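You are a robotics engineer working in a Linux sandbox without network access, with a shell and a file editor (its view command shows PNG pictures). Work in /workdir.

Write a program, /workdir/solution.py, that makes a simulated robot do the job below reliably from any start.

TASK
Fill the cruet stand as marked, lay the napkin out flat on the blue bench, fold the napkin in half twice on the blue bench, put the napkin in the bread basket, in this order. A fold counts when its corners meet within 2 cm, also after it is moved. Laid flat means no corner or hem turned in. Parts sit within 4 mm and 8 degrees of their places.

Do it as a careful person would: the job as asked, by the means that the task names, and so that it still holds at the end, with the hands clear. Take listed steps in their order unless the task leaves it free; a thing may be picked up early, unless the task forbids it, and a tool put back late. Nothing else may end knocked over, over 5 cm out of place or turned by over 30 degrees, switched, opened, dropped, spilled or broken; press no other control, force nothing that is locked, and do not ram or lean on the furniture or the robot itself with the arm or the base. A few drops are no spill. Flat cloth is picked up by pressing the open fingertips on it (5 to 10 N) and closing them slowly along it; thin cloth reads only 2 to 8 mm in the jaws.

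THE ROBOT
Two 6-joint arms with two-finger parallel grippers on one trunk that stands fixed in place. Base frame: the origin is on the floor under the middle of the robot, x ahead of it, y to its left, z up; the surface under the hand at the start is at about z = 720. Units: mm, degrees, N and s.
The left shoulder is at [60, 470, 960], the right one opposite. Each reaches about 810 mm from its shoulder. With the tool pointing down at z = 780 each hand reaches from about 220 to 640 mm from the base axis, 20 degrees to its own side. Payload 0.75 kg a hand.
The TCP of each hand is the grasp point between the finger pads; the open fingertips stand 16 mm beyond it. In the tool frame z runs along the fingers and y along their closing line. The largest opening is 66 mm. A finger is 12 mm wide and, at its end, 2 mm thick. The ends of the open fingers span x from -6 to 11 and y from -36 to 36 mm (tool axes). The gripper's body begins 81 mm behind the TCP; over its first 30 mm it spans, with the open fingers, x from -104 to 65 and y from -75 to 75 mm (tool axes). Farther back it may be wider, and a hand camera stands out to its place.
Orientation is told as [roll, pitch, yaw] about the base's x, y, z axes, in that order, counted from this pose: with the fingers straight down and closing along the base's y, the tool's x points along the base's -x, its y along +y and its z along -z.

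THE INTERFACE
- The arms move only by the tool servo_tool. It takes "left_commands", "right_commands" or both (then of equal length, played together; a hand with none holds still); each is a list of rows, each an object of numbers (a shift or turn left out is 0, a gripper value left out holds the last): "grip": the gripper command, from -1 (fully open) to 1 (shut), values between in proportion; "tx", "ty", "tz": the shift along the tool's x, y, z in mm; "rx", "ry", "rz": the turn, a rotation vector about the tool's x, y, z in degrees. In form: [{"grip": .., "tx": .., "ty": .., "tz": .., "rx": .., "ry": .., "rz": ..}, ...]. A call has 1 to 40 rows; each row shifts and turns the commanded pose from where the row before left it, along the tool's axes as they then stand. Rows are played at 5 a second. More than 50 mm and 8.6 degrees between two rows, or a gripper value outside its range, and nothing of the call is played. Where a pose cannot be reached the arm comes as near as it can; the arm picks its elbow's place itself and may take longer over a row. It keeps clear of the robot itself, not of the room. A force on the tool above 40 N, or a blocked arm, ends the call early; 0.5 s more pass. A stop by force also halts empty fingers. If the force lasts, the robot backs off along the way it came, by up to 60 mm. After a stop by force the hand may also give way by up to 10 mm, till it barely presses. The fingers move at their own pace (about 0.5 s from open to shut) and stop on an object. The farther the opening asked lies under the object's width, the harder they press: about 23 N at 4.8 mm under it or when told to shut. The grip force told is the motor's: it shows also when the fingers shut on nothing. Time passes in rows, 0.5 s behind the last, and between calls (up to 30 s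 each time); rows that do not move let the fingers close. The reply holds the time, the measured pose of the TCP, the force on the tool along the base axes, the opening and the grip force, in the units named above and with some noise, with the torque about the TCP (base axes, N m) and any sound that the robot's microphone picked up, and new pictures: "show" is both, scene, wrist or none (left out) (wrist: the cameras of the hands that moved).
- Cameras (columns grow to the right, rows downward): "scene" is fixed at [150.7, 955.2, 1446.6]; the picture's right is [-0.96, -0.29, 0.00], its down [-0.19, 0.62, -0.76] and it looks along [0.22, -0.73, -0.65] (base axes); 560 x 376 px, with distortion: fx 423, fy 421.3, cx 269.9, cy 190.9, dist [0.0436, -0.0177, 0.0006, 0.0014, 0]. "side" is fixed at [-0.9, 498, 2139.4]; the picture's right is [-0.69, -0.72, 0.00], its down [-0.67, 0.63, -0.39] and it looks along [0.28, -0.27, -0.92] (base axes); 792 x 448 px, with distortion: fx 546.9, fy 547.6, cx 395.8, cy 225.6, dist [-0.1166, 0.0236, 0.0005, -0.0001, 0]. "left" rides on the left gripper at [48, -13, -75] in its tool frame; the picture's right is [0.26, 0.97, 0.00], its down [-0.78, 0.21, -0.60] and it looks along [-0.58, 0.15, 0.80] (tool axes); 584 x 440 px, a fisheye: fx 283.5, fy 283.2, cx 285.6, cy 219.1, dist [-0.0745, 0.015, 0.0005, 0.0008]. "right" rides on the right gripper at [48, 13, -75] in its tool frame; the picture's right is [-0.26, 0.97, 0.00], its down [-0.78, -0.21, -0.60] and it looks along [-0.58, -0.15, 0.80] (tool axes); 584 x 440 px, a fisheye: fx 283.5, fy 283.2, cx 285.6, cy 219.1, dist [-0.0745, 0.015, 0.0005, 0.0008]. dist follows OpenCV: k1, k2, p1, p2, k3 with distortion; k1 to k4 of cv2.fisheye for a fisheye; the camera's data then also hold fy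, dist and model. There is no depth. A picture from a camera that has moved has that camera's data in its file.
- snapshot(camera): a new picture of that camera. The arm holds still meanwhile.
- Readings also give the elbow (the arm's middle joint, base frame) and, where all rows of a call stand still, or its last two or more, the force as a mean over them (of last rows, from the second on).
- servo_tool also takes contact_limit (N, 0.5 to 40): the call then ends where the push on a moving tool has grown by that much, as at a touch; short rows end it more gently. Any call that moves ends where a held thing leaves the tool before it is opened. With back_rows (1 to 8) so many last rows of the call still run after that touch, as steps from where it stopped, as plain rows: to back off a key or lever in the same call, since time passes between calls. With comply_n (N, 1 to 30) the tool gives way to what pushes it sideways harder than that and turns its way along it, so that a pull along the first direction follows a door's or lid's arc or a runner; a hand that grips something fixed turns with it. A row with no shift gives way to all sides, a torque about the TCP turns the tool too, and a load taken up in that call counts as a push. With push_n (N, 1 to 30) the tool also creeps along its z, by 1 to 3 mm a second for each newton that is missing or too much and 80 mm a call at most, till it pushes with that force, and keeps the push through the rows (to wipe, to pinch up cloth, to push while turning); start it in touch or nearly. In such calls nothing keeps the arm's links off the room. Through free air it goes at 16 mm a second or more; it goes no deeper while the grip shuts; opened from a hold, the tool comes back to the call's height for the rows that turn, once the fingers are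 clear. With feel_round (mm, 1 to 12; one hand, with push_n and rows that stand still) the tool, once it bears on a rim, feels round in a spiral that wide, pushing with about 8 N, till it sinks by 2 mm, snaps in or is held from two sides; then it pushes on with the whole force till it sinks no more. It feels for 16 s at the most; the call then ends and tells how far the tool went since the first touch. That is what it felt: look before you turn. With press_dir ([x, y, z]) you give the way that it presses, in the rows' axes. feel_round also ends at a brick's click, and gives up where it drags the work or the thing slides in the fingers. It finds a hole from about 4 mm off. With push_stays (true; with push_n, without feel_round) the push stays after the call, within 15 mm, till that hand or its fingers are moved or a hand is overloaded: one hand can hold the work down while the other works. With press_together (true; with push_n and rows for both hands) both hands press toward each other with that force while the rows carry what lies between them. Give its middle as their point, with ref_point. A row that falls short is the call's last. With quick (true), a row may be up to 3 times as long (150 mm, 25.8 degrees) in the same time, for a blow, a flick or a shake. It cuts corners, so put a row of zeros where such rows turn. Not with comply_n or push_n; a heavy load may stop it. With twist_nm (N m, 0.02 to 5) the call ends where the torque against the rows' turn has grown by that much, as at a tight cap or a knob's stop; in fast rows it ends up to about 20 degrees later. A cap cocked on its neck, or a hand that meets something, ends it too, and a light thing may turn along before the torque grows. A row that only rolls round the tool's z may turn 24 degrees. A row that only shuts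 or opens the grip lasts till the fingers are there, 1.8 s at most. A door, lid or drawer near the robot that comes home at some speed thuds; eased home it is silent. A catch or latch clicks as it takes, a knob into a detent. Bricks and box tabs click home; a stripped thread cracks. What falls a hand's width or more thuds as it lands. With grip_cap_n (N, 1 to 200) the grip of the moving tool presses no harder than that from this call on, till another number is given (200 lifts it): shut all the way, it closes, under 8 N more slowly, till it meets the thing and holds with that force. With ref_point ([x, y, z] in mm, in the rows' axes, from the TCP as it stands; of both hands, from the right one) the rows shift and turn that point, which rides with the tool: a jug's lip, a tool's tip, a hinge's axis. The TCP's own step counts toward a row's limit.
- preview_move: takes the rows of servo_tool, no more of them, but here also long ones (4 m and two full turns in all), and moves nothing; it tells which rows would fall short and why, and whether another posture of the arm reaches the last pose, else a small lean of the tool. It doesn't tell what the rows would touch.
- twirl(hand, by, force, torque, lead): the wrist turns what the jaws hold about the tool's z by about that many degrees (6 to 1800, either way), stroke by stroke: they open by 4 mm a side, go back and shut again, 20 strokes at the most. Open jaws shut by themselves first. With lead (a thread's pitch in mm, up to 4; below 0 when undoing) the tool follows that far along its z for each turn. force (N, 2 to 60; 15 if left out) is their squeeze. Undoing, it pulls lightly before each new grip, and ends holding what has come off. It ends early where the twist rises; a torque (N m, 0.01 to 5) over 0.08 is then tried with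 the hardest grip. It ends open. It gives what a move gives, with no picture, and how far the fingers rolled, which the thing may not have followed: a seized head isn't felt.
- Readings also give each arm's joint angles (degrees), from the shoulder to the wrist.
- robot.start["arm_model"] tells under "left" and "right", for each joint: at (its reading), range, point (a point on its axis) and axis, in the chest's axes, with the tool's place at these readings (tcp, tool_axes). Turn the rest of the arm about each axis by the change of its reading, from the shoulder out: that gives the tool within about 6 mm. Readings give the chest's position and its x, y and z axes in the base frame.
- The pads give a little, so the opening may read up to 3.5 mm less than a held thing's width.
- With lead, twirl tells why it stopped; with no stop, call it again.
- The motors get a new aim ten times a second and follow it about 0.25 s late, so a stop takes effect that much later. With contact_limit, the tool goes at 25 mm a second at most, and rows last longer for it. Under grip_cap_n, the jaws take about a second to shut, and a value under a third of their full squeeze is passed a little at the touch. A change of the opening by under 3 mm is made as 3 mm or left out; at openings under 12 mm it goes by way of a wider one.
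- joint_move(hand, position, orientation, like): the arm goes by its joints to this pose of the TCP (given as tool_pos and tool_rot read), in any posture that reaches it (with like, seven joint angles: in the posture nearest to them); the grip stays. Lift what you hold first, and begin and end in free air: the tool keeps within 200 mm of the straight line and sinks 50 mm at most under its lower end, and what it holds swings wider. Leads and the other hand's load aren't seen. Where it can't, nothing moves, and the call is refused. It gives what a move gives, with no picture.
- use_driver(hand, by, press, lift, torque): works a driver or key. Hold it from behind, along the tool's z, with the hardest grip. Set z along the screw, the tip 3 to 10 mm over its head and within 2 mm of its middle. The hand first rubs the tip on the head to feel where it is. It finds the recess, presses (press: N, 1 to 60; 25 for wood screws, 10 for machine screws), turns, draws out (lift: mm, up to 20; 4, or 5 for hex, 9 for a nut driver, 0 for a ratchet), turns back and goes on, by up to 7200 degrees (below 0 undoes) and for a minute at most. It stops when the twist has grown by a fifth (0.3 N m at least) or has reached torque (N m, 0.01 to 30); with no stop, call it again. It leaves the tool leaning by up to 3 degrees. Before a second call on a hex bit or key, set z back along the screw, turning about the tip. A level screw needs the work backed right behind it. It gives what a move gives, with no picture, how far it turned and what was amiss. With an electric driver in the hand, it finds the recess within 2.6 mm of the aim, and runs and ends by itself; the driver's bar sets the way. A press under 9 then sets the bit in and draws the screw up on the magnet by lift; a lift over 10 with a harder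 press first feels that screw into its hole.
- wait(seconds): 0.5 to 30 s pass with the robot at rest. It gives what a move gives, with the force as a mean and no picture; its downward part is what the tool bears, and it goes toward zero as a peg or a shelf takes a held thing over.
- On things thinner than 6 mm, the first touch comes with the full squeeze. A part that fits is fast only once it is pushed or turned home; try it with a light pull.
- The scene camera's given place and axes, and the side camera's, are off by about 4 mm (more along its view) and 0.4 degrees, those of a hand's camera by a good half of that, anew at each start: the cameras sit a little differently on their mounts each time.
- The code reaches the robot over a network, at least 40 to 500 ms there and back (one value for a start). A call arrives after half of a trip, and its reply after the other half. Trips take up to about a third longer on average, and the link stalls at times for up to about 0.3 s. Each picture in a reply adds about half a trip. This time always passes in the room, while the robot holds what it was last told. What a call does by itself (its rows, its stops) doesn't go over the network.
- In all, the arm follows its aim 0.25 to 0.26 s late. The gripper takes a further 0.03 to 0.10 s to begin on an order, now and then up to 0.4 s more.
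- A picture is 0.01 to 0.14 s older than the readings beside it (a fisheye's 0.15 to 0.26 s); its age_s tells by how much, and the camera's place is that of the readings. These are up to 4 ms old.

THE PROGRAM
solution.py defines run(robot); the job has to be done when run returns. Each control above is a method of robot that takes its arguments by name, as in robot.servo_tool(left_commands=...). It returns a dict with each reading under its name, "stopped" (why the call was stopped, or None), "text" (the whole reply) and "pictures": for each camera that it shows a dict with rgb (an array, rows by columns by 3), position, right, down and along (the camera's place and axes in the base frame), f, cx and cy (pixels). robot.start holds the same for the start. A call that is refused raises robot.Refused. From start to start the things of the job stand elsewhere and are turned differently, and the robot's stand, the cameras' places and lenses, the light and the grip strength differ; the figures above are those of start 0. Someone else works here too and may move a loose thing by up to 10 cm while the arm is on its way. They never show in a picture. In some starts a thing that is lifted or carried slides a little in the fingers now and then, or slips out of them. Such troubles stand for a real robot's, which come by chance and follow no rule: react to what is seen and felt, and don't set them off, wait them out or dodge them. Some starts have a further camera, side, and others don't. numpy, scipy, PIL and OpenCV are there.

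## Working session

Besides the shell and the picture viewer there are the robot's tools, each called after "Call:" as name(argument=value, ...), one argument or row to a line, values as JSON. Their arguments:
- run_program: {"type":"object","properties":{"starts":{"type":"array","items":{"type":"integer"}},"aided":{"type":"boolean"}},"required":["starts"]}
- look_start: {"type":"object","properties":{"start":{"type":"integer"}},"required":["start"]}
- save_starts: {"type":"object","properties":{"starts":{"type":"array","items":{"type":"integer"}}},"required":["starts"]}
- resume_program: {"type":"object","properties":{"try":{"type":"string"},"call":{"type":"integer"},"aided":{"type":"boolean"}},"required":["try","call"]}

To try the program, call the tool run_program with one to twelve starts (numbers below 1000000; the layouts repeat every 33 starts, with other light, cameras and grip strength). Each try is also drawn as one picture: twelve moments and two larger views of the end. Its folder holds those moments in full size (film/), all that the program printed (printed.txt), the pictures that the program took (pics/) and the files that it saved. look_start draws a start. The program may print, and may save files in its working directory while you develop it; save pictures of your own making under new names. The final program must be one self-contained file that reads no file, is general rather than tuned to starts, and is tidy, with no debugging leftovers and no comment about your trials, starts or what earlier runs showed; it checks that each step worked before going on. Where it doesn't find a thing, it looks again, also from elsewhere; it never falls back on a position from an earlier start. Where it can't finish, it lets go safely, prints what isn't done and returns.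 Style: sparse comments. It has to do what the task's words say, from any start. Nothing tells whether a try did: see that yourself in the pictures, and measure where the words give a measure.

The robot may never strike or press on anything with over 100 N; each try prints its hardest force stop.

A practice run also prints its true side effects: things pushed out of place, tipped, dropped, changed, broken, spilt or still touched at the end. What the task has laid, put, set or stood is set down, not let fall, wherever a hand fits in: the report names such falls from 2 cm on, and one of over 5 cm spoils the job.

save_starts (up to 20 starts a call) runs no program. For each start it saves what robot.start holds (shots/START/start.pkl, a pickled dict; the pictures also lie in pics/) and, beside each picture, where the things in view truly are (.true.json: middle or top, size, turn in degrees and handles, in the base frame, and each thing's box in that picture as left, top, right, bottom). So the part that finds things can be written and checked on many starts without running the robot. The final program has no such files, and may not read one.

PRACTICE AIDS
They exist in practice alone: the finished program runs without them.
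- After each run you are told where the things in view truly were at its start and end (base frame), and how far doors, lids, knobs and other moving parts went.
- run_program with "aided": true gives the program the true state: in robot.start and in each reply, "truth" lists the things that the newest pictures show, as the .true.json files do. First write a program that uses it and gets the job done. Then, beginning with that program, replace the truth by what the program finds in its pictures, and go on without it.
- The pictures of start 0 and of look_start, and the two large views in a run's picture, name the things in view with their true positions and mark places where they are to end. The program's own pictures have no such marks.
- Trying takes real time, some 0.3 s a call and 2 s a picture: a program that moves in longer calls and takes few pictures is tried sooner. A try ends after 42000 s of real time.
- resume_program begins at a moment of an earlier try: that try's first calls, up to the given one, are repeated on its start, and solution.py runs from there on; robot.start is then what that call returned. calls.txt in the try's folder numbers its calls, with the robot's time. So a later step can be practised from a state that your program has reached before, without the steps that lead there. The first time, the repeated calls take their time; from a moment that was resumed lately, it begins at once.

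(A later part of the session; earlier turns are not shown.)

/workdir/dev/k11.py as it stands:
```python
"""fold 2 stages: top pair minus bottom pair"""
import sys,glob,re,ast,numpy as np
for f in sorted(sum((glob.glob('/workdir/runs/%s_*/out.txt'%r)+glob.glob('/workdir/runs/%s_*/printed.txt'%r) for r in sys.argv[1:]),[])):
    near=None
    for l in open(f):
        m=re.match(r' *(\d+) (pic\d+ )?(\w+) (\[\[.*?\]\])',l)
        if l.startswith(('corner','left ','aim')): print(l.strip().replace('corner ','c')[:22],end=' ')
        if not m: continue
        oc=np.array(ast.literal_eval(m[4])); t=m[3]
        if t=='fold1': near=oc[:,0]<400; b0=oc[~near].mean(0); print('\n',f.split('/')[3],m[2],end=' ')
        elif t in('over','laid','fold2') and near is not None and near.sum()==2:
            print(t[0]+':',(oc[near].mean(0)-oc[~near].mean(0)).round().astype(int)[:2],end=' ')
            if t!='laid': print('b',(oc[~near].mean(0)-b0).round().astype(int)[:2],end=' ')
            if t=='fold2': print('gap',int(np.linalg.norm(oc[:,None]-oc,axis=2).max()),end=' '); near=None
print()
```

```bash
cd /workdir/dev; python3 k11.py 135 | grep o: | cut -c1-420; echo; cat k12.py; python3 k12.py 135 | cut -c1-600
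```

```text
 135_start35 pic4  c[1.5 0.5] c[ 0.5 21.5] c[-5.5 10.5] o: [-4 18] b [-12  -3] c[7. 3.] c[ 9.5 -1.5] left 17.03093764744452 l: [ 6 10] l: [ 3 11] f: [  9 -10] b [-12  -4] gap 17 
 135_start35 pic26  c[2.  3.5] c[-1. 19.] c[-2.5 21.5] o: [-11  16] b [-15  -3] c[2.  7.5] c[14. -1.] left 27.55440701296369 l: [0 2] l: [-2 -6] f: [  6 -18] b [-20   6] gap 41 aim 127 0.99 aim 99 0.92 aim 143 0.99 aim 142 0.99 aim 131 0.97 aim 141 0.94 aim 68 0.85 aim 64 0.83 aim 74 0.93 aim 69 0.88 aim 70 0.86 
 135_start41 pic7  c[1.5 3. ] c[ 0.  25.5] c[-4.5  9. ] o: [-3  7] b [-14  -4] c[ 4.5 -2. ] c[10.5 -1.5] left -16.3514805342767 l: [-1  6] l: [3 6] f: [ 4 -6] b [-14  -6] gap 17 
 135_start41 pic27  c[1.5 4. ] c[ 5.  24.5] c[-5.5  4.5] o: [ 2 23] b [-14  -2] c[2.5 0. ] c[ 11.5 -19.5] left 8.262746962698786 l: [0 0] l: [ 2 -6] f: [  4 -14] b [-14  -3] gap 28 
 135_start41 pic41  c[2.5 6.5] c[ 6.  24.5] c[-2.5 11.5] o: [-2 16] b [-11  -2] c[9.  1.5] c[ 14.5 -19.5] left 17.20363676375403 l: [-6 -2] l: [-4 -5] f: [  5 -16] b [-10  -3] gap 26 aim 119 0.95 aim 105 0.83 aim 103 0.83 aim 105 0.81 aim 89 0.74 aim 89 0.75 aim 95 0.78 aim 136 0.96 aim 135 0.98 aim 134 0.98 aim 103 0.97 aim 97 1.0 aim 75 0.87 aim 60 0.81 aim 61 0.82 aim 67 0.76 aim 60 0.52 aim 56 0.71 
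 135_start60 pic5  c[0.5 3.5] c[11. 30.] c[-4. -4.] o: [ 6 28] b [-22 -10] c[10.5  8. ] c[ 17.  -19.5] left 26.92683800020045 l: [6 2] l: [2 2] f: [-22 -16] b [-22 -10] gap 81 
 135_start60 pic29  c[ 5. 11.] c[-0.5 18.5] c[-3.  -2.5] o: [-4  6] b [-14  -3] c[ 2.5 -5.5] c[12.5  5. ] left -7.52607306024916 l: [-9 12] l: [-4  8] f: [-4 -8] b [-12  -2] gap 17 

"""tip heights through the flatten sequence; * = pinched in the step before, u = unfurled"""
import sys,glob,re,ast,numpy as np
for f in sorted(sum((glob.glob('/workdir/runs/%s_*/out.txt'%r) for r in sys.argv[1:]),[])):
    rows=[[],[],[],[],[]]; oc=None; mark=['']*4; step=''
    for l in open(f):
        l=re.sub(r'^\[\[?.*\] (?=[a-z])','',l) if l.startswith('[') else l
        m=re.match(r' *(\d+) pic(\d+) (look|fold1) (\[\[.*?\]\]) ([\d.]+)',l)
        if m:
            oc=np.array(ast.literal_eval(m[4]),float); op=float(m[5])
            rows[4].append(('|F' if m[3]=='fold1' else step+'%d'%(100*op)))
            for k in range(4):
                d=np.linalg.norm(oc[k]-oc[[k-1,(k+1)%4]],axis=1); short=330-d.max()
                rows[k].append(mark[k]+('%d'%oc[k,2]+('-%d'%short if short>9 else '') if op>.68 else '%d'%oc[k,2] if m[3]=='fold1' else ''))
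            mark=['']*4; step=''
        elif oc is not None and l.startswith(('spread','trail [','unfurl')):
            pts=[p for p,_ in ast.literal_eval(re.search(r'\[\(.*\)\]',l)[0])] if l[0]=='s' else [list(map(float,re.search(r'\[(.*?)\]',l)[1].split()))]
            for p in pts:
                d=np.linalg.norm(oc[:,:2]-p,axis=1); k=d.argmin()
                if l[0]=='u': mark[k]='u'
                elif d[k]<45: mark[k]='*' if d[k]<12 else '+'
            step='F' if 'FLIP' in l else l[0].upper()
        elif l.startswith('smooth'): step='s'
    print(f.split('/')[3]); w=[max(len(r[i]) for r in rows)+1 for i in range(len(rows[4]))]
    for r in rows[::-1]: print(''.join(c.rjust(n) for c,n in zip(r,w)))
135_start35
 19 T39   S73 S97 |F 27 44 S47   S95 U95 |F 27 46
      + +1-20   1  2               4   4  3      
            1  *2  4           *3-10   3  1      
            4  *3  4           25-14 u15  1      
         3-20   1  3              *1   1  1      
135_start38
 18 T38 S48   S97 U97 |F 47 34 S50 S52 S48 T34 S52 S95 U95 s96 |F 51 44   S91    U91    F74   U75 S95 |F 47 46 S42 S37 T36 S38
      +        *1   1  5                     *   +   9   9  13 10       *1-12   1-12   1-17 u1-15  *1  2         *   *        
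          *     2   2  4                 *           1   1   1  1       +1-44   1-40  26-17 26-15  +5  4         *   *   +    
            14-21 u16  1                 *         +14 u15  15  1       10-26 u15-27 +16-12 16-12   1 12                      
          *    *1   1  1                            *1   1   1  1        1-12   1-12  *3-12  3-12   1  1                      
135_start41
 20 T34 S30 S30 T38  S77 S96 |F 26 43  S89 s93 |F 27 63  S77   S93 |F
      *   *   *       *1  +6  1          1   2  1         *1 *1-10  1
                       1   4  1       *2-9   3  1          7    *3  3
                  * 1-27   1  5       *1-9   1  4       1-17     1  1
                       1  *1  6          2   2  1       5-14  1-10  1
135_start44
 19 T38   S69 S61 S63   S90   s95   U96    S93    U93   F80   S79    U79    S90   s95   s95   s97 |F 50 37 S48 S50 S48 T47    S74    U74 S95 |F 51 44
      + +1-38       + +1-33  1-34 u1-28   1-36  u1-31 15-18 18-22 u23-10 +20-39 24-20 23-16 24-16  1                       +23-27 u21-16  +9  8      
         1-13   *      1-28  1-16  1-16  *1-36  u1-28  1-18  1-22   1-10  *1-25     1     1     1  9                         1-27   1-16  *6  7      
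        19-13   +     14-28 14-16 14-16 +16-23 u15-16   *16  17-9   17-9      1     1     1     1  6         +       *   *   9-27  u8-33   3  1      
         1-38         *8-33  8-29  8-29   8-23   8-16    *6  18-9   18-9      1     1     1     1  9                 *       1-63   1-43   1  1      
135_start46
 16 T42 S27 T52  S98   U97   F77    U77    S77   S83   S95 |F 49 41 S50 S57    S94   U94   F75    U75    S97 |F 49 46 S57    S89    U89   s95   s95   s96   S97    U97  F75
      +   +     1-21 u1-21 15-30 u17-13 *12-21    13 *3-26  1             *   1-15 u1-14 10-33 u13-33 *16-12 17           +16-21 u16-12 16-15 17-13 18-11 18-15 u16-13 1-15
                  *1     1 *1-29   1-29  +8-48  1-53 20-20 25                 1-14    u1 19-33  19-33     *9  8                7      7    11     9    10    *7      7   *5
          *   *   *9     9 *4-29   4-29   3-48 38-53     1  3               *10-13    10    *6      6      1  1                1      1     1     1     1    *1      1   *8
                   1     1  1-30   1-13   1-21    *9    *1 17             *  *2-13  2-14    *9      8   1-15  5            *1-21   1-12     1     1     1     1      1 8-15
135_start60
 27 T43   S86   U86 S96 |F 27 43 S40 S34 S37 T39 S68   U69   S95   F79 U79 S97 |F
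            4     4  *7  1         *                  1-45     4    *6   6   3  3
        14-40 14-35   1  1         *           *     u1-34    *1  5-24   5  *3  3
        *1-14  u1-9   5  6                           u1-31 +1-25 16-24 u20  *6  1
            2    u2  *2  1                         * u1-31     2    *2   2   6 17
```

```bash
cd /workdir/dev; python3 k11.py 12 13 2>/dev/null | grep o: | cut -c1-260; for r in 122 123 124 125 126 127 128 129 130 131 132 133 134; do python3 k11.py $r | grep o: | cut -c1-260; done; echo; grep -n -A32 "pic4 fold1" /workdir/runs/135_start35/out.txt | cut -c1-330; sed -n 1,80p devkit.py
```

```text
 124_start34 pic0  o: [-8 12] b [-7 -5] l: [-18  18] f: [-6 14] b [-8 -7] gap 59 
 125_start34 pic0  o: [-16   4] b [-2 -2] l: [-18   4] l: [-12   2] f: [ -6 -14] b [-1 -3] gap 19 
 127_start34 pic0  o: [-40  12] b [-4 -2] c7.0 1.0 c4.0 -0.5 l: [-24  14] l: [-24  14] f: [-28  -3] b [ 2 -1] gap 62 
 128_start34 pic0  o: [-29   4] b [-6 -2] c16.5 1.0 c8.0 -1.5 l: [-6 26] l: [-8 26] f: [ 0 12] b [-6 -2] gap 26 
 131_start34 pic0  c[ 1.  -2.5] c[-11.5  19.5] c[0.  6.5] o: [-29   8] b [-8 -2] c[7.5 1. ] c[ 8.  -0.5] left 3.867435603392968 l: [-24   8] l: [-9  8] f: [-4  3] b [-8 -3] gap 12 
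 133_start34 pic0  c[ 1.  -2.5] c[ 2.  20.5] c[-1.  5.] o: [-12  22] b [-13  -6] c[7. 2.] c[10.5 -3.5] left 6.988888947772907 l: [-8 20] l: [-9 18] f: [-2  2] b [-12  -6] gap 21 

110: 617 pic4 fold1 [[241, -72, 3], [243, -75, 4], [571, -76, 4], [578, -78, 2]] 0.51 top 12 gaps [3, 7]
111-   seen 0.510 [334. 169. 336. 164.]  [2. 5. 0. 2.] [4. 3.] [14, 14, 14, 10] [164. 169.]
112-RESULT fold1 8 True the first fold is crooked
113- 628 pic5 near [[241, -72, 3], [243, -75, 4], [571, -76, 4], [578, -78, 2]] 0.51 top 12 gaps [3, 7]
114-layers [244.8 -76.9] (np.float32(0.8541622), array([-1.7,  2. ]))
115- 639 pic6 near [[241, -72, 3], [243, -75, 4], [571, -76, 4], [578, -78, 2]] 0.51 top 12 gaps [3, 7]
116-layers [575.8 -76.7] (np.float32(0.84635925), array([2. , 3.7]))
117-JUDGE [[2.0, 0.0], [2.0, 3.7], [0.3, 0.0]] 4.2
118-RESULT fold1 8 True the napkin's corners do not meet
119-corner [1.5 0.5]
120- 660 pic7 arched [[259, -76, 4], [260, -79, 6], [567, -77, 4], [573, -80, 2]] 0.48 top 20 gaps [3, 6]
121-mouth [18.7 -3.5  4.9] 59.71846980841942 7.743705046512095
122-[-0.2, -1.0, -0.1] [0.1, -0.1, 1.4] [0.6, 1.2, 2.9] [-0.0, 0.2, 0.1] [1.1, -2.1, 0.2] [2.3, -3.1, 0.2] [-1.3, -1.0, 0.8] [-0.2, 0.6, 4.1] [-1.2, -1.1, 2.1]  675 under [[266, -79, 4], [262, -79, 6], [567, -77, 4], [573, -80, 2]] 0.47 top 28 gaps [4, 6]
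123- 679 slid [[239, -54, 10], [247, -64, 26], [565, -79, 4], [571, -81, 2]] 0.5 top 26 gaps [20, 6]
124-clamp 1.9 [26.9 24.6  4. ]
125- 688 pic8 clamped [[240, -68, 15], [247, -71, 26], [565, -79, 4], [571, -81, 2]] 0.5 top 26 gaps [13, 6]
126-corner [ 0.5 21.5]
127-under 0.0
128- 693 lifted [[252, -68, 56], [259, -73, 66], [565, -79, 4], [572, -81, 2]] 0.48 top 66 gaps [13, 7]
129-corner [-5.5 10.5]
130-[-0.7, -0.7, 2.2] [-1.5, -1.4, 3.2] [-1.1, -0.5, 2.9] [-0.5, -0.9, 2.8] [-0.7, -1.1, 1.9] [-0.9, -1.0, 1.6] [-0.5, -0.9, 2.5]  712 under [[238, -69, 20], [245, -72, 30], [566, -79, 5], [572, -81, 2]] 0.49 top 30 gaps [12, 6]
131-clamp 1.9 [24.5 12.   4.9]
132- 717 pic9 clamped [[238, -69, 20], [245, -72, 30], [566, -79, 5], [572, -81, 2]] 0.49 top 30 gaps [12, 6]
133-lag 12 -1.6291198412412573
134-lag 5 3.2393972392951014
135-lag -2 8.603701563354683
136-under 0.0
137- 724 lifted [[264, -65, 82], [271, -70, 91], [563, -79, 4], [569, -82, 2]] 0.46 top 91 gaps [12, 7]
138-OFF right 739.8 [ 537.5  -68.3  762.9  -46.    10.9 -170.4] [-2.6  6.   4.8 -0.6  0.8  0.8] 11 left joints allow a turn about the tool's z of: [320.0, -20.0] / right joints allow a turn about the tool's z of: [20.0, -330.0]
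139- 743 pic10 over [[563, -58, 46], [554, -67, 51], [560, -79, 4], [566, -81, 2]] 0.24 top 51 gaps [13, 47, 48, 49, 52, 6]
140-corner [7. 3.]
141-corner [ 9.5 -1.5]
142-left 17.030937647444524
import pickle, numpy as np, cv2, copy
import sol
from sol import *
np.set_printoptions(suppress=True,linewidth=200,precision=1)
def T(r): return {t['name']+('_top' if 'top' in t else ''):t for t in r.get('truth',[])}
def save(name,obj): pickle.dump(obj,open(name,'wb'))
def png(name,im): cv2.imwrite(name,np.ascontiguousarray(im[...,::-1]) if im.ndim==3 else im)
def inside(P,stand,Tr):
    t=Tr['cruet stand']; P=np.array(P,float)
    return (P-[*t['centre'][:2],0])@about_z(stand[2]-t['yaw']).T+[*stand[:2],0]
LOG=[]
def WHY(g): return ' / '.join(l for l in g.reply['text'].split('\n') if not l.startswith(('left_','right_','time_s','chest')))[:260]
def watch(g,limit=8):
    play=g.play
    def p(paths,grips=None,pressing=False,**k):
        st=play(paths,grips,pressing,**k)
        for a,path in paths.items():
            e=a.pose()-path[-1]; LOG.append((a.name,len(path),st,pressing or bool(k),e))
            if st: print('STOP',a.name,g.reply['time_s'],st[:90],a.force,e[:3])
            if not st and not k and not pressing and (norm(e[:3])>limit or norm(e[3:])>5): print('OFF',a.name,g.reply['time_s'],path[-1],e,round(a.posture(path[-1])[1]),WHY(g))
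        return st
    g.play=p
def strip(g):
    g.robot=None; g.__dict__.pop('play',None); g.__dict__.pop('look',None); g.reply=None
def keep(g,S,name='state.pkl',**more):
    """state for resume_program"""
    d=dict(g.__dict__); 
    for k in ('robot','play','look','reply'): d.pop(k,None)
    sg=S.calibration.sightings
    for s,_ in sg: s.view.rgb=s.view.rgb[:1,:1]
    save(name,dict(rig=d,cal=S.calibration,**more))
def back(robot,path,cls=None):
    d=pickle.load(open(path if '/' in path[:1] else '/workdir/runs/%s/state.pkl'%path,'rb'))
    g=Rig.__new__(Rig); g.__dict__.update(d['rig']); g.robot=robot
    S=(cls or Survey)(g); S.calibration=d['cal']; g.wait(0.5); watch(g)
    for a in g.arms:
        if not hasattr(a,'command'): a.assume(a.__dict__.pop('drag'))
    return g,S,d
def tru(g):
    """all truth via a fixed camera"""
    out={}
    for c in g.fixed: out.update(T(g.robot.snapshot(camera=c)))
    return out
class Nap:
    def __init__(s,g,S,T0): s.g,s.S,s.T0=g,S,T0
    def __call__(s,tag=None):
        t=T(s.g.robot.snapshot(camera='side' if 'side' in s.g.fixed else 'scene')).get('napkin') or tru(s.g).get('napkin')
        if not t: print(tag,'not in view'); return None
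        oc=inside(t['own_corners'],s.S.calibration.stand,s.T0); s.t=t
        if tag: print(tag,oc.round().astype(int).tolist(),t['lies_open'],t['top_z'],{k:v for k,v in t.items() if k not in('box','centre','corners','lies_open','name','own_corners','top_z')} or '')
        return oc
def setup(robot,path):
    g,S,d=back(robot,path); T0=d['T0']; C=S.calibration
    room=Room(C); b=inside(T0['bread basket']['centre'],C.stand,T0); room.basket=np.r_[b[:2],C.stand[2]-T0['cruet stand']['yaw']]; room.ledge=b[0]+85+262
    return g,S,T0,room,Nap(g,S,T0)
def orth(v,grid,z=722):
    px=v.project(at_height(grid.points,z)); return sample(v.rgb,px), sample(blind(v),px,1)==0
def topview(views,oc=None,low=(190,-130),high=(700,330),step=1.0,z=722):
    """x up, y left; the mean of the views"""
    grid=Grid(low,high,step); acc=0; w=1e-6
    for v in views:
        im,ok=orth(v,grid,z); acc=acc+im*ok[...,None].astype(float); w=w+ok
    im=(acc/w[...,None]).astype(np.uint8)
    f=lambda p:tuple(int(round(k)) for k in (np.array(grid.shape)-1-grid.cell(np.array(p,float)))[::-1])
    im=np.ascontiguousarray(im[::-1,::-1])
    for x in range(200,701,100): cv2.putText(im,str(x),(0,f([x,0])[1]+4),0,.4,(255,255,0),1)
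    for y in range(-300,401,100): cv2.putText(im,str(y),(f([0,y])[0]-10,10),0,.4,(255,255,0),1)
    for x in range(200,701,50):
        for y in range(-300,401,50): cv2.circle(im,f([x,y]),1,(255,255,0),-1)
    if oc is not None:
        for k,p in enumerate(oc): cv2.circle(im,f(p),3,(0,255,0),1); cv2.putText(im,str(k),f(p),0,.5,(0,255,0),1)
    return im
def draw(N,oc=None,low=(190,-150),high=(700,350),marks=(),view=None,plain=False):
    im=topview(N.views if view is None else [N.views[view]],oc,low,high)
    f=lambda p:np.round(np.array([high[1]-1-p[1],high[0]-1-p[0]])).astype(np.int32)
    if plain: return im
    if N.area: cv2.polylines(im,[np.array([f(p) for p in N.outline])],True,(0,0,0),1)
    if N.area:
        for c in N.corners:
            cv2.line(im,tuple(map(int,f(c.tip))),tuple(map(int,f(c.tip+38*toward(c.inward)))),(255,0,255),2)
```

```bash
cd /workdir/runs; for f in 135_start*/out.txt; do echo $f; grep -E -B1 -A0 "^off 30|overhangs|pic[0-9]+ fold1" $f | grep -E "overhangs|fold1|pinch \[[0-9]" | sed -e 's/off 0 [^]]*\] //g' -e 's/off 30 [^]]*\] //g' | cut -c1-150; done; cd ../dev; sed -n 1,75p parts/50_survey.py; grep -n -A22 "def hidden" parts/30_room.py
```

```text
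135_start35/out.txt
pinch [2.4, 2.2]
overhangs [1.4 0.3]
 617 pic4 fold1 [[241, -72, 3], [243, -75, 4], [571, -76, 4], [578, -78, 2]] 0.51 top 12 gaps [3, 7]
pinch [1.9, 1.9]
overhangs [3.1 2.5]
1228 pic26 fold1 [[575, -78, 1], [570, -74, 1], [234, -55, 1], [245, -68, 3]] 0.49 top 29 gaps [6, 17]
135_start38/out.txt
pinch [2.1, 2.1]
overhangs [2.5 0.2]
 532 pic5 fold1 [[575, -77, 1], [554, -64, 1], [237, -73, 4], [244, -78, 5]] 0.47 top 22 gaps [24, 8]
pinch [1.8, 1.8]
overhangs [ 1.2 -1.9]
 958 pic16 fold1 [[574, -70, 1], [254, -52, 1], [240, -76, 1], [564, -79, 10]] 0.51 top 27 gaps [27, 16]
pinch [2.1, 2.1]
overhangs [-13.5  -0.2]
1240 pic24 fold1 [[241, -72, 1], [559, -65, 12], [583, -60, 4], [255, -68, 2]] 0.47 top 31 gaps [25, 14]
135_start41/out.txt
pinch [2.5, 2.2]
overhangs [14.4  2.1]
 663 pic7 fold1 [[247, -78, 6], [251, -71, 5], [583, -60, 1], [581, -71, 1]] 0.48 top 32 gaps [8, 11]
pinch [2.1, 2.2]
overhangs [-1.1  0.7]
1067 pic27 fold1 [[241, -75, 1], [247, -64, 4], [579, -73, 1], [572, -78, 1]] 0.49 top 25 gaps [12, 8]
pinch [2.7, 2.1]
overhangs [-10.5   1.7]
1420 pic41 fold1 [[578, -61, 1], [258, -69, 1], [245, -66, 3], [568, -71, 1]] 0.48 top 23 gaps [13, 14]
135_start44/out.txt
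pinch [2.3, 2.3]
overhangs [1.7 0.5]
 990 pic17 fold1 [[575, -75, 9], [245, -74, 6], [239, -66, 9], [552, -55, 1]] 0.5 top 18 gaps [10, 31]
pinch [1.9, 10.3]
overhangs [1.4 1.8]
1420 pic27 fold1 [[256, -89, 1], [583, -69, 1], [575, -79, 7], [242, -76, 8]] 0.51 top 13 gaps [14, 20]
135_start46/out.txt
pinch [1.8, 2.2]
overhangs [0.  2.2]
 800 pic11 fold1 [[581, -62, 17], [575, -76, 3], [260, -65, 25], [255, -67, 1]] 0.49 top 25 gaps [20, 24]
pinch [1.8, 2.2]
overhangs [0.1 1.6]
1189 pic21 fold1 [[242, -71, 5], [570, -76, 1], [575, -75, 8], [260, -62, 17]] 0.49 top 21 gaps [8, 23]
135_start60/out.txt
pinch [2.2, 2.9]
overhangs [-1.  -3.4]
 590 pic5 fold1 [[246, -65, 1], [246, -65, 6], [575, -87, 1], [577, -86, 1]] 0.48 top 22 gaps [5, 2]
pinch [2.6, 2.2]
overhangs [-0.7 -4.1]
1325 pic29 fold1 [[256, -61, 17], [258, -57, 1], [592, -59, 3], [585, -61, 3]] 0.48 top 23 gaps [16, 7]


# ---------------------------------------------------------------- looking around

def camera_on_tool(arm):
    """The hand camera's place, and the middle of its free field of view, in the tool frame."""
    return np.array([48.0, -13.0 * arm.side, -75.0]), unit([-0.2, 0.05 * arm.side, 0.98])


def viewpoint(arm, target, yaw, slant, distance):
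    """The pose from which the hand's camera sees the target along a ray that leans toward yaw."""
    place, ray = camera_on_tool(arm)
    angles = np.array([0.0, 11.5 - slant, yaw])
    return np.r_[np.asarray(target) - tool_axes(angles) @ (place + distance * ray), angles]


def aimed(arm, wrist, target, roll):
    """The pose with the wrist at this point and the camera on the target, rolled about its line of sight."""
    place, axes = camera_on_tool(arm)[0] + [0, 0, arm.hand], TOOL_DOWN
    for _ in range(8):
        line = unit(target - wrist - axes @ place)
        yaw = heading((target - wrist)[:2])
        level = about_z(yaw) @ about_y(11.5 - np.degrees(np.arctan2(line[:2] @ toward(yaw), -line[2])))
        axes = turn(roll * line) @ level @ TOOL_DOWN
    return np.r_[wrist + arm.hand * axes[:, 2], tool_angles(axes)]


def in_reach(arm, poses, spare=8):
    return all(arm.posture(pose)[1] > spare for pose in np.atleast_2d(poses))


class Survey:
    """Finds the things and calibrates the arms on the stand."""

    def __init__(self, rig):
        self.rig, self.calibration = rig, Calibration(rig.arms)
        self.room = Room(self.calibration)

    def parking(self, arm):
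        return np.array([380, arm.side * 520, 1080, 0, 0, 0.0])

    def go(self, arm, pose, width=None, floor=930):
        """To a pose by a way that leads over everything on the bench."""
        route = [pose]
        if arm.goal[2] < floor - 5:
            route.insert(0, within_reach(arm, raised(arm.goal, floor - arm.goal[2]), 3))
        if pose[2] < floor - 5:
            route.insert(-1, within_reach(arm, raised(pose, floor - pose[2]), 3))
        self.rig.travel({arm: route}, 220, width and {arm: grip_for(width)})

    def park(self, arm):
        self.go(arm, self.parking(arm))

    def see(self, arm, pose):
        self.go(arm, pose, 66, 910)
        return self.rig.look(arm)

    def see_stand(self, view, around=None):
        around = self.room.stand if around is None else around
        sighting = sight_stand(view, around, self.room.hidden(view, stand=around))
        if sighting:
            self.calibration.add(sighting)
        return sighting

    def find_stand(self, around=None):
        left, around = self.rig.left, self.room.stand if around is None else around
        places = [(320, 330), (320, 130), (320, 530), (500, 330), (500, 130), (500, 530)]
        for x, y in ([] if around is None else [np.maximum(around[:2], (300, 0))]) + places:
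            view = self.see(left, within_reach(left, viewpoint(left, [x, y, STAND_TOP], 0, 11.5 + (x - 320) / 12, 400)))
            if self.see_stand(view, around):
                return view
        raise Unfinished("the cruet stand was not found")

    def calibrate(self, arm, poses, wanted):
        """Sees the stand in several postures."""
94:    def hidden(self, view, margin=6, but=None, stand=None):
95-        """Where a picture shows fingers or cruets."""
96-        mask = blind(view, margin)
97-        for cruet, foot in self.feet(stand).items():
98-            for points in cruet.rings(foot, self.lying.get(cruet, UP), 2) if cruet is not but else ():
99-                points[:, 2] = np.maximum(points[:, 2], STAND_TOP if cruet in self.seated else 0)
100-                paint_hull(mask, view, points)
101-        return mask
102-
103-    def in_basket(self, points, margin=0):
104-        return from_block(at_height(points, 0), self.basket, BASKET_HALF, 2000).max() < -margin
105-
106-    @property
107-    def front(self):
108-        return max(self.ledge[0] - 540, DECK_EDGE)
109-
110-    def before_ledge(self, points):
111-        return self.ledge[0] + self.ledge[1] * points[..., 1] - points[..., 0]
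112-
113-    def gap(self, points, without=()):
114-        """How far each point is from the nearest thing, the bench's top aside."""
115-        z, gaps = points[..., 2], [from_deck(points)]
116-        if self.ledge:
```

```bash
cd /workdir/runs; for f in 12[4-9]_start*/out.txt 13*_start*/out.txt; do echo -n "$f: "; grep -oE "^mouth.*|^under [0-9.]+|clamp [0-9.]+|pic[0-9]+ fold[12]" $f | awk '{ if($1=="mouth") printf "m%.0f/%.1f ", $(NF-1), $NF; else if ($1=="under") printf "u%.2f ", $2; else if ($1=="clamp") printf "c%s ", $2; else printf "|%s ", $2 }'; echo; done; grep -A14 "turned" 135_start35/out.txt | grep -E "under|clamp" | cut -c1-400; grep -A14 "turned" 135_start41/out.txt 135_start60/out.txt -h| grep -E "under|clamp" | cut -c1-400
```

```text
12[4-9]_start*/out.txt: 
135_start35/out.txt: |fold1 m60/7.7 c1.9 u0.00 c1.9 u0.00 |fold2 c0.0 c0.0 c0.0 |fold1 m62/3.4 c2.2 u0.00 c1.9 u0.00 |fold2 
135_start38/out.txt: |fold1 |fold1 |fold1 
135_start41/out.txt: |fold1 m51/5.9 c2.0 u0.00 c1.7 u0.00 |fold2 c2.1 |fold1 m40/11.5 c1.8 u0.00 c1.5 u0.00 |fold2 |fold1 m37/4.6 c2.0 u0.00 c2.0 u0.00 |fold2 c2.1 
135_start44/out.txt: |fold1 |fold1 
135_start46/out.txt: |fold1 |fold1 
135_start60/out.txt: |fold1 m57/2.4 m56/2.3 m61/1.5 c2.0 u0.00 c1.8 u0.00 |fold2 |fold1 m73/3.8 c1.8 u0.00 c1.8 u0.00 |fold2 c2.2 
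[-0.2, 0.4, 0.6] [0.3, 0.5, 2.9] [1.8, 1.6, 5.8] [0.9, 1.3, 2.0] [0.5, 0.3, 1.4] [0.3, 0.4, 1.6] [-0.1, -0.0, 2.1] [-0.1, 0.3, 3.7] [0.7, 0.6, 4.5]  847 under [[495, 54, 1], [503, 50, 1], [485, 42, 2], [488, 48, 1]] 0.26 top 17 gaps [8, 15, 19, 9, 15, 6]
clamp 0.0 [86.9 24.2 15.3]
 852 pic16 clamped [[495, 54, 1], [503, 50, 1], [485, 42, 2], [488, 48, 1]] 0.27 top 17 gaps [8, 15, 19, 9, 15, 6]
[-0.9, 0.7, 1.6] [-0.1, -0.1, 3.2] [-0.4, 0.4, 3.2] [0.8, 0.7, 2.7] [0.0, 0.6, 2.2] [0.2, 0.3, 1.8] [-0.3, 0.3, 2.7] [0.3, 0.4, 3.4] [0.5, 0.4, 4.1]  886 under [[502, 64, 1], [510, 60, 1], [492, 53, 2], [495, 59, 1]] 0.27 top 19 gaps [8, 14, 19, 8, 15, 6]
clamp 0.0 [87.4 24.3 16.1]
 892 pic18 clamped [[502, 64, 1], [510, 60, 1], [492, 53, 2], [495, 59, 1]] 0.27 top 17 gaps [8, 14, 19, 8, 15, 6]
[-0.1, -0.1, 1.1] [0.8, 0.1, 3.4] [0.9, -0.9, 2.9] [0.8, -0.7, 1.8] [0.8, -0.1, 2.2] [1.1, 0.0, 2.6] [1.8, -0.6, 2.8] [1.2, -0.3, 2.9] [1.0, 0.1, 3.6]  928 under [[509, 75, 1], [516, 70, 1], [498, 64, 2], [502, 70, 1]] 0.27 top 19 gaps [8, 15, 19, 8, 14, 7]
clamp 0.0 [88.7 23.3 15. ]
 934 pic20 clamped [[509, 75, 1], [516, 70, 1], [498, 64, 2], [502, 70, 1]] 0.27 top 16 gaps [8, 15, 19, 8, 14, 7]
[0.4, 1.6, 3.0] [0.8, 1.5, 4.9] [1.2, 0.3, 0.4] [0.5, 0.4, 1.7] [1.3, 1.7, 3.9] [0.1, 0.9, 1.1] [-0.1, 0.7, 1.4] [-0.0, -0.8, 2.6] [0.2, 0.9, 4.9]  848 under [[511, 9, 8], [503, 13, 3], [497, 15, 1], [507, 7, 1]] 0.24 top 29 gaps [10, 16, 6, 8, 7, 12]
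clamp 2.1 [82.4 22.5 13. ]
 853 pic19 clamped [[511, 9, 8], [503, 13, 3], [497, 15, 1], [507, 7, 1]] 0.25 top 29 gaps [10, 16, 6, 8, 7, 12]
[0.1, -0.7, 1.6] [-1.2, 1.3, 4.7] [-0.9, -0.5, 1.2] [0.3, -0.4, 1.7] [-1.7, -1.0, 1.4] [-0.6, -0.6, 1.1] [-2.3, -1.2, 3.4] [-1.1, -0.7, 4.1] [0.1, -1.6, 3.2] 1608 under [[494, 0, 1], [512, -15, 8], [519, 5, 1], [500, -10, 1]] 0.25 top 25 gaps [24, 25, 22, 11, 14, 24]
clamp 2.1 [85.1 21.4 13.2]
1612 pic53 clamped [[494, 0, 1], [512, -15, 8], [520, 3, 1], [500, -10, 1]] 0.25 top 23 gaps [24, 26, 20, 11, 14, 23]
[-0.4, 1.4, 3.0] [-1.5, 0.8, 1.5] [-1.6, -0.7, 1.5] [-1.5, -0.4, 3.0] [-2.1, -0.1, 2.4] [-1.2, 0.1, 2.7] [-0.9, 0.2, 2.5] [-0.8, 0.2, 2.6] [-1.2, 0.3, 3.8] 1517 under [[481, 52, 1], [472, 42, 9], [472, 47, 1], [476, 42, 1]] 0.24 top 29 gaps [15, 10, 9, 11, 8, 6]
clamp 2.2 [77.  22.6 14.5]
1522 pic41 clamped [[481, 52, 1], [472, 42, 9], [473, 47, 1], [476, 42, 1]] 0.24 top 27 gaps [15, 9, 9, 11, 8, 5]grep: 12[4-9]_start*/out.txt: No such file or directory
```

```bash
cd /workdir; ls runs | tr '\n' ' ' | cut -c1-1500; for r in 129 130 131 132 133 134; do grep -h -A8 "turned" runs/${r}_*/printed.txt 2>/dev/null | grep -E "clamp|stowed|laid" | cut -c1-200; done; grep -h -E "stowed|turned" runs/135_*/out.txt | grep pic | cut -c1-200
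```

```text
003_start0 004_start0 004_start12 004_start3 004_start7 005_start12 006_start12 007_start13 008_start13 008_start15 008_start18 008_start20 008_start21 008_start23 008_start26 008_start30 008_start4 008_start5 009_start0 010_start0 011_start0 012_start0 013_start0 014_start0 015_start0 016_start0 017_start0 018_start0 019_start12 019_start3 019_start7 020_start3 021_start0 022_start0 023_start0 024_start0 025_start0 026_start0 027_start0 028_start0 029_start0 030_start0 031_start0 032_start0 033_start0 034_start0 035_start0 036_start0 037_start0 038_start0 039_start0 040_start0 041_start0 042_start0 043_start0 044_start0 045_start0 046_start0 047_start0 048_start0 049_start0 050_start0 051_start0 052_start0 053_start1 053_start13 053_start15 053_start2 053_start21 053_start23 053_start26 053_start30 053_start4 053_start5 053_start7 053_start9 054_start0 054_start13 055_start0 055_start13 055_start20 055_start5 055_start7 055_start9 056_start0 056_start1 056_start10 056_start12 056_start3 056_start5 057_start10 057_start11 057_start2 057_start3 057_start6 057_start8 058_start8 059_start8 060_start8 061_start8 062_start8 063_start8 064_start8 065_start8 066_start8 067_start8 068_start8 069_start8 070_start8 071_start8 072_start8 073_start8 074_start8 075_start8 076_start8 077_start8 078_start8 079_start8 080_start8 081_start8 082_start8 083_start8 084_start8 085_start8 086_start8 087_start8 088_start3 089_start2 090_start10 090_start11 090_start14 090_start16 090_start17 090_st
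clamp 2.0 [82.8 22.3 13.6]
 923 pic11 clamped [[490, 44, 11], [495, 42, 1], [491, 37, 2], [493, 39, 1]] 0.24 top 31 gaps [11, 11, 6, 11, 3, 2]
 932 pic12 laid [[455, -282, 15], [447, -270, 11], [446, -276, 8], [448, -276, 7]] 0.25 top 36 gaps [15, 12, 6, 12, 7, 2]
 941 pic13 stowed [[455, -282, 15], [447, -270, 11], [446, -276, 8], [448, -276, 7]] 0.25 top 34 gaps [15, 12, 6, 12, 7, 2]
 825 pic15 turned [[489, 44, 1], [497, 40, 1], [480, 32, 2], [483, 38, 1]] 0.27 top 16 gaps [8, 15, 18, 8, 14, 6]
 865 pic17 turned [[495, 54, 1], [503, 50, 1], [485, 42, 2], [488, 48, 1]] 0.27 top 17 gaps [8, 15, 19, 9, 15, 6]
 905 pic19 turned [[502, 64, 1], [510, 60, 1], [492, 53, 2], [495, 59, 1]] 0.27 top 17 gaps [8, 14, 19, 8, 15, 6]
 832 pic18 turned [[505, 1, 7], [496, 5, 3], [491, 7, 1], [501, -1, 1]] 0.25 top 29 gaps [10, 16, 5, 7, 8, 12]
 872 pic21 stowed [[477, -297, 12], [469, -293, 8], [460, -288, 7], [473, -297, 7]] 0.26 top 32 gaps [9, 19, 10, 6, 5, 15]
1589 pic52 turned [[494, 0, 1], [512, -15, 8], [519, 4, 1], [500, -11, 1]] 0.27 top 22 gaps [24, 25, 21, 12, 14, 24]
1631 pic55 stowed [[444, -282, 9], [463, -291, 13], [466, -282, 16], [453, -282, 7]] 0.25 top 31 gaps [21, 23, 9, 9, 14, 15]
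1674 pic57 stowed [[444, -116, 9], [463, -126, 13], [465, -116, 16], [452, -117, 7]] 0.25 top 30 gaps [21, 22, 10, 8, 15, 15]
1501 pic40 turned [[479, 46, 1], [470, 36, 9], [471, 41, 1], [474, 36, 1]] 0.25 top 27 gaps [15, 9, 9, 11, 8, 5]
1541 pic43 stowed [[459, -265, 7], [457, -285, 13], [454, -280, 7], [457, -289, 7]] 0.26 top 33 gaps [20, 15, 8, 24, 7, 9]
1601 pic45 stowed [[374, -204, 7], [373, -224, 13], [369, -218, 7], [373, -228, 7]] 0.26 top 33 gaps [20, 14, 9, 24, 7, 10]
```

```bash
cd /workdir; ls -d dev/parts* ; ls runs | tail -32 | tr '\n' ' '; ls runs/120_start34 | head -20 | tr '\n' ' '; grep -h -E "turned|stowed|under|clamp" runs/120_*/out.txt | grep -A4 turned | cut -c1-170
```

```text
dev/parts
dev/parts_093
dev/parts_102
dev/parts_120
dev/parts_131
dev/parts_133
dev/parts_135
114_start31 115_start31 116_start31 117_start31 118_start31 119_start24 120_start34 120_start36 120_start37 120_start40 120_start43 120_start45 121_start34 122_start34 123_start34 124_start34 125_start34 126_start34 127_start34 128_start34 129_start34 130_start34 131_start34 132_start34 133_start34 134_start34 135_start35 135_start38 135_start41 135_start44 135_start46 135_start60 calls.txt ck_1045.8_look.20.pkl ck_1111.7_look.21.pkl ck_1161.8_look.22.pkl ck_1230.8_fold1.27.pkl ck_1327.5_fold2.35.pkl ck_1366.8_turned.37.pkl ck_1406.1_stowed.39.pkl ck_1463.0_look.41.pkl ck_1517.8_look.42.pkl ck_1572.7_look.43.pkl ck_1594.9_look.44.pkl ck_1629.7_look.49.pkl ck_1665.4_look.54.pkl ck_1714.7_look.55.pkl ck_1735.2_look.56.pkl ck_1803.6_fold1.61.pkl ck_1905.4_fold2.69.pkl ck_1945.2_turned.71.pkl ck_1972.7_look.72.pkl 1364 pic37 turned [[494, 16, 1], [497, 10, 1], [495, 24, 4], [486, 19, 13]] 0.25 top 29 gaps [6, 8, 14, 14, 18, 13]
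clamp [2.8]
1388 clamped [[493, 15, 1], [496, 9, 1], [494, 22, 4], [485, 17, 13]] 0.25 top 35 gaps [6, 7, 13, 14, 18, 13]
1404 pic39 stowed [[450, -295, 7], [453, -297, 7], [447, -291, 10], [441, -297, 20]] 0.25 top 32 gaps [3, 5, 8, 15, 17, 13]
clamp [1.7, 1.7]
--
1942 pic71 turned [[504, -6, 1], [508, -13, 1], [508, -3, 1], [309, -62, 12]] 0.26 top 33 gaps [8, 4, 10]
clamp [0.0, 1.6]
1211 clamped [[276, -84, 24], [578, -59, 9], [588, -43, 1], [261, -66, 8]] 0.49 top 27 gaps [20, 28]
clamp [0.0]
1249 clamped [[275, -86, 22], [575, -56, 9], [585, -41, 1], [261, -68, 8]] 0.47 top 25 gaps [19, 26]
--
1122 pic55 turned [[504, 16, 3], [484, 11, 16], [487, 30, 1], [499, 12, 4]] 0.25 top 36 gaps [24, 22, 24, 6, 19, 21]
clamp [2.5]
1145 clamped [[504, 16, 3], [484, 7, 16], [487, 30, 1], [499, 12, 4]] 0.25 top 37 gaps [25, 22, 27, 6, 19, 21]
1160 pic57 stowed [[474, -301, 7], [462, -318, 19], [453, -291, 7], [471, -303, 7]] 0.25 top 39 gaps [24, 23, 30, 3, 21, 21]
clamp [1.9, 1.5]
--
 986 pic32 turned [[505, 32, 3], [503, 32, 1], [512, 8, 11], [513, 7, 1]] 0.26 top 21 gaps [2, 26, 27, 26, 26, 10]
clamp [8.6]
1009 clamped [[507, 34, 4], [505, 34, 1], [513, 10, 11], [514, 10, 1]] 0.25 top 24 gaps [3, 25, 27, 25, 25, 10]
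1023 pic34 stowed [[475, -290, 15], [458, -269, 13], [476, -286, 16], [476, -286, 7]] 0.26 top 25 gaps [27, 4, 24, 8, 25, 9]
clamp [0.0, 2.0]
--
1565 pic63 turned [[491, 46, 1], [495, 32, 1], [492, 39, 1], [504, 31, 12]] 0.26 top 27 gaps [14, 7, 7, 22, 14, 18]
clamp [2.6]
1586 clamped [[496, 54, 2], [499, 42, 1], [497, 50, 1], [508, 41, 12]] 0.26 top 26 gaps [12, 4, 8, 20, 14, 17]
1601 pic65 stowed [[477, -279, 15], [475, -279, 7], [471, -273, 7], [484, -280, 17]] 0.26 top 31 gaps [8, 11, 7, 7, 13, 17]
clamp [2.0, 1.7]
--
2195 pic86 turned [[501, 24, 1], [501, 6, 17], [491, 20, 14], [501, 21, 1]] 0.25 top 23 gaps [24, 16, 17, 2, 21, 16]
clamp [3.2]
2217 clamped [[504, 29, 1], [503, 12, 17], [494, 19, 14], [504, 26, 1]] 0.24 top 30 gaps [23, 19, 11, 3, 21, 17]
2231 pic88 stowed [[455, -284, 8], [463, -305, 18], [459, -306, 18], [455, -282, 7]] 0.25 top 30 gaps [24, 24, 4, 2, 26, 26]
```

```bash
cd /workdir/dev; for d in parts_*; do echo == $d; grep -n -A28 "def stow" $d/75_scoop.py 2>/dev/null | head -40; done | tail -90 | cut -c1-170
```

```text
235-        napkin = Napkin(views, self.room, BASKET_FLOOR + 6)
236-        if napkin.area < 0.08 * SIDE ** 2:
237-            return self.hands.see()
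238-        self.hands.debug("stowed", napkin)
239-        return napkin
== parts_131
271:    def stow(self, napkin):
272-        """Draws the stack by its crease over the rim into the basket; tells whether it got hold of it."""
273-        arm, basket = self.rig.right, self.room.basket
274-        _, _, near, far = napkin.upright
275-        crease = Scoop(arm, near, far - near, napkin.middle)
276-        rim = Scoop(arm, basket[:2] + BASKET_HALF * toward(basket[2] + 90), toward(basket[2]), napkin.middle)
277-        crease.grasp, rim.grasp = norm(far - near) / 2, 0
278-        self.together([crease], lambda s: [s.pose(-16, height, s.gape) for height in (200, 20)], 160, crease.gape)
279-        self.slide_in(crease)
280-        if self.clamp(crease, 16) < 1.7:
281-            self.give_back([crease])
282-            return False
283-        route = [crease.pose(crease.deep, 45)] + [rim.pose(*step[:2], slope=step[2]) for step in OVER_RIM]
284-        self.together([rim], lambda s: route + [s.pose(-186, 24, slope=58)], 70)
285-        self.debug("laid")  # dev
286-        self.jaws([rim], lambda s, width: s.pose(-186, 22, width, slope=62), 0, 18)
287-        self.together([rim], lambda s: [s.pose(*at, 18, slope=72) for at in ((-200, 28), (-210, 45), (-210, 100))], 50)
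288-        return True
289-
290-    def see_stowed(self):
291-        arm, basket = self.rig.right, self.room.basket
292-        views = [self.survey.see(arm, viewpoint(arm, at_height(basket, BASKET_FLOOR), basket[2], 5, 330))]
293-        napkin = Napkin(views, self.room, BASKET_FLOOR + 6)
294-        if napkin.area < 0.08 * SIDE ** 2:
295-            return self.hands.see()
296-        self.hands.debug("stowed", napkin)
297-        return napkin
== parts_133
271:    def stow(self, napkin):
272-        """Draws the stack by its crease over the rim into the basket; tells whether it got hold of it."""
273-        arm, basket = self.rig.right, self.room.basket
274-        _, _, near, far = napkin.upright
275-        crease = Scoop(arm, near, far - near, napkin.middle)
276-        rim = Scoop(arm, basket[:2] + BASKET_HALF * toward(basket[2] + 90), toward(basket[2]), napkin.middle)
277-        crease.grasp, rim.grasp = norm(far - near) / 2, 0
278-        self.together([crease], lambda s: [s.pose(-16, height, s.gape) for height in (200, 20)], 160, crease.gape)
279-        self.slide_in(crease)
280-        if self.clamp(crease, 16) < 1.7:
281-            self.give_back([crease])
282-            return False
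283-        route = [crease.pose(crease.deep, 45)] + [rim.pose(*step[:2], slope=step[2]) for step in OVER_RIM]
284-        self.together([rim], lambda s: route + [s.pose(-186, 24, slope=58)], 70)
285-        self.debug("laid")  # dev
286-        self.jaws([rim], lambda s, width: s.pose(-186, 22, width, slope=62), 0, 18)
287-        self.together([rim], lambda s: [s.pose(*at, 18, slope=72) for at in ((-200, 28), (-210, 45), (-210, 100))], 50)
288-        return True
289-
290-    def see_stowed(self):
291-        arm, basket = self.rig.right, self.room.basket
292-        views = [self.survey.see(arm, viewpoint(arm, at_height(basket, BASKET_FLOOR), basket[2], 5, 330))]
293-        napkin = Napkin(views, self.room, BASKET_FLOOR + 6)
294-        if napkin.area < 0.08 * SIDE ** 2:
295-            return self.hands.see()
296-        self.hands.debug("stowed", napkin)
297-        return napkin
== parts_135
268:    def stow(self, napkin):
269-        """Draws the stack by its crease over the rim into the basket; tells whether it got hold of it."""
270-        arm, basket = self.rig.right, self.room.basket
271-        _, _, near, far = napkin.upright
272-        crease = Scoop(arm, near, far - near, napkin.middle)
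273-        rim = Scoop(arm, basket[:2] + BASKET_HALF * toward(basket[2] + 90), toward(basket[2]), napkin.middle)
274-        crease.grasp, rim.grasp = norm(far - near) / 2, 0
275-        self.together([crease], lambda s: [s.pose(-16, height, s.gape) for height in (200, 20)], 160, crease.gape)
276-        self.slide_in(crease)
277-        if self.clamp(crease, 16) < 1.7:
278-            self.give_back([crease])
279-            return False
280-        route = [crease.pose(crease.deep, 45)] + [rim.pose(*step[:2], slope=step[2]) for step in OVER_RIM]
281-        self.together([rim], lambda s: route + [s.pose(-186, 24, slope=58)], 70)
282-        self.debug("laid")  # dev
283-        self.jaws([rim], lambda s, width: s.pose(-186, 22, width, slope=62), 0, 18)
284-        self.together([rim], lambda s: [s.pose(*at, 18, slope=72) for at in ((-200, 28), (-210, 45), (-210, 100))], 50)
285-        return True
286-
287-    def see_stowed(self):
288-        arm, basket = self.rig.right, self.room.basket
289-        pose = viewpoint(arm, at_height(basket, BASKET_FLOOR), basket[2], 5, 330)
290-        napkin = Napkin([self.survey.see(arm, pose + [aside, 0, 0, 0, 0, 0]) for aside in (-40, 40)],
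291-                        self.room, BASKET_FLOOR + 6)
292-        if napkin.area < 0.08 * SIDE ** 2 or not self.room.in_basket(napkin.outline):
293-            raise Mishap("the napkin is not in the basket")
294-        self.hands.debug("stowed", napkin)
295-        return napkin
```

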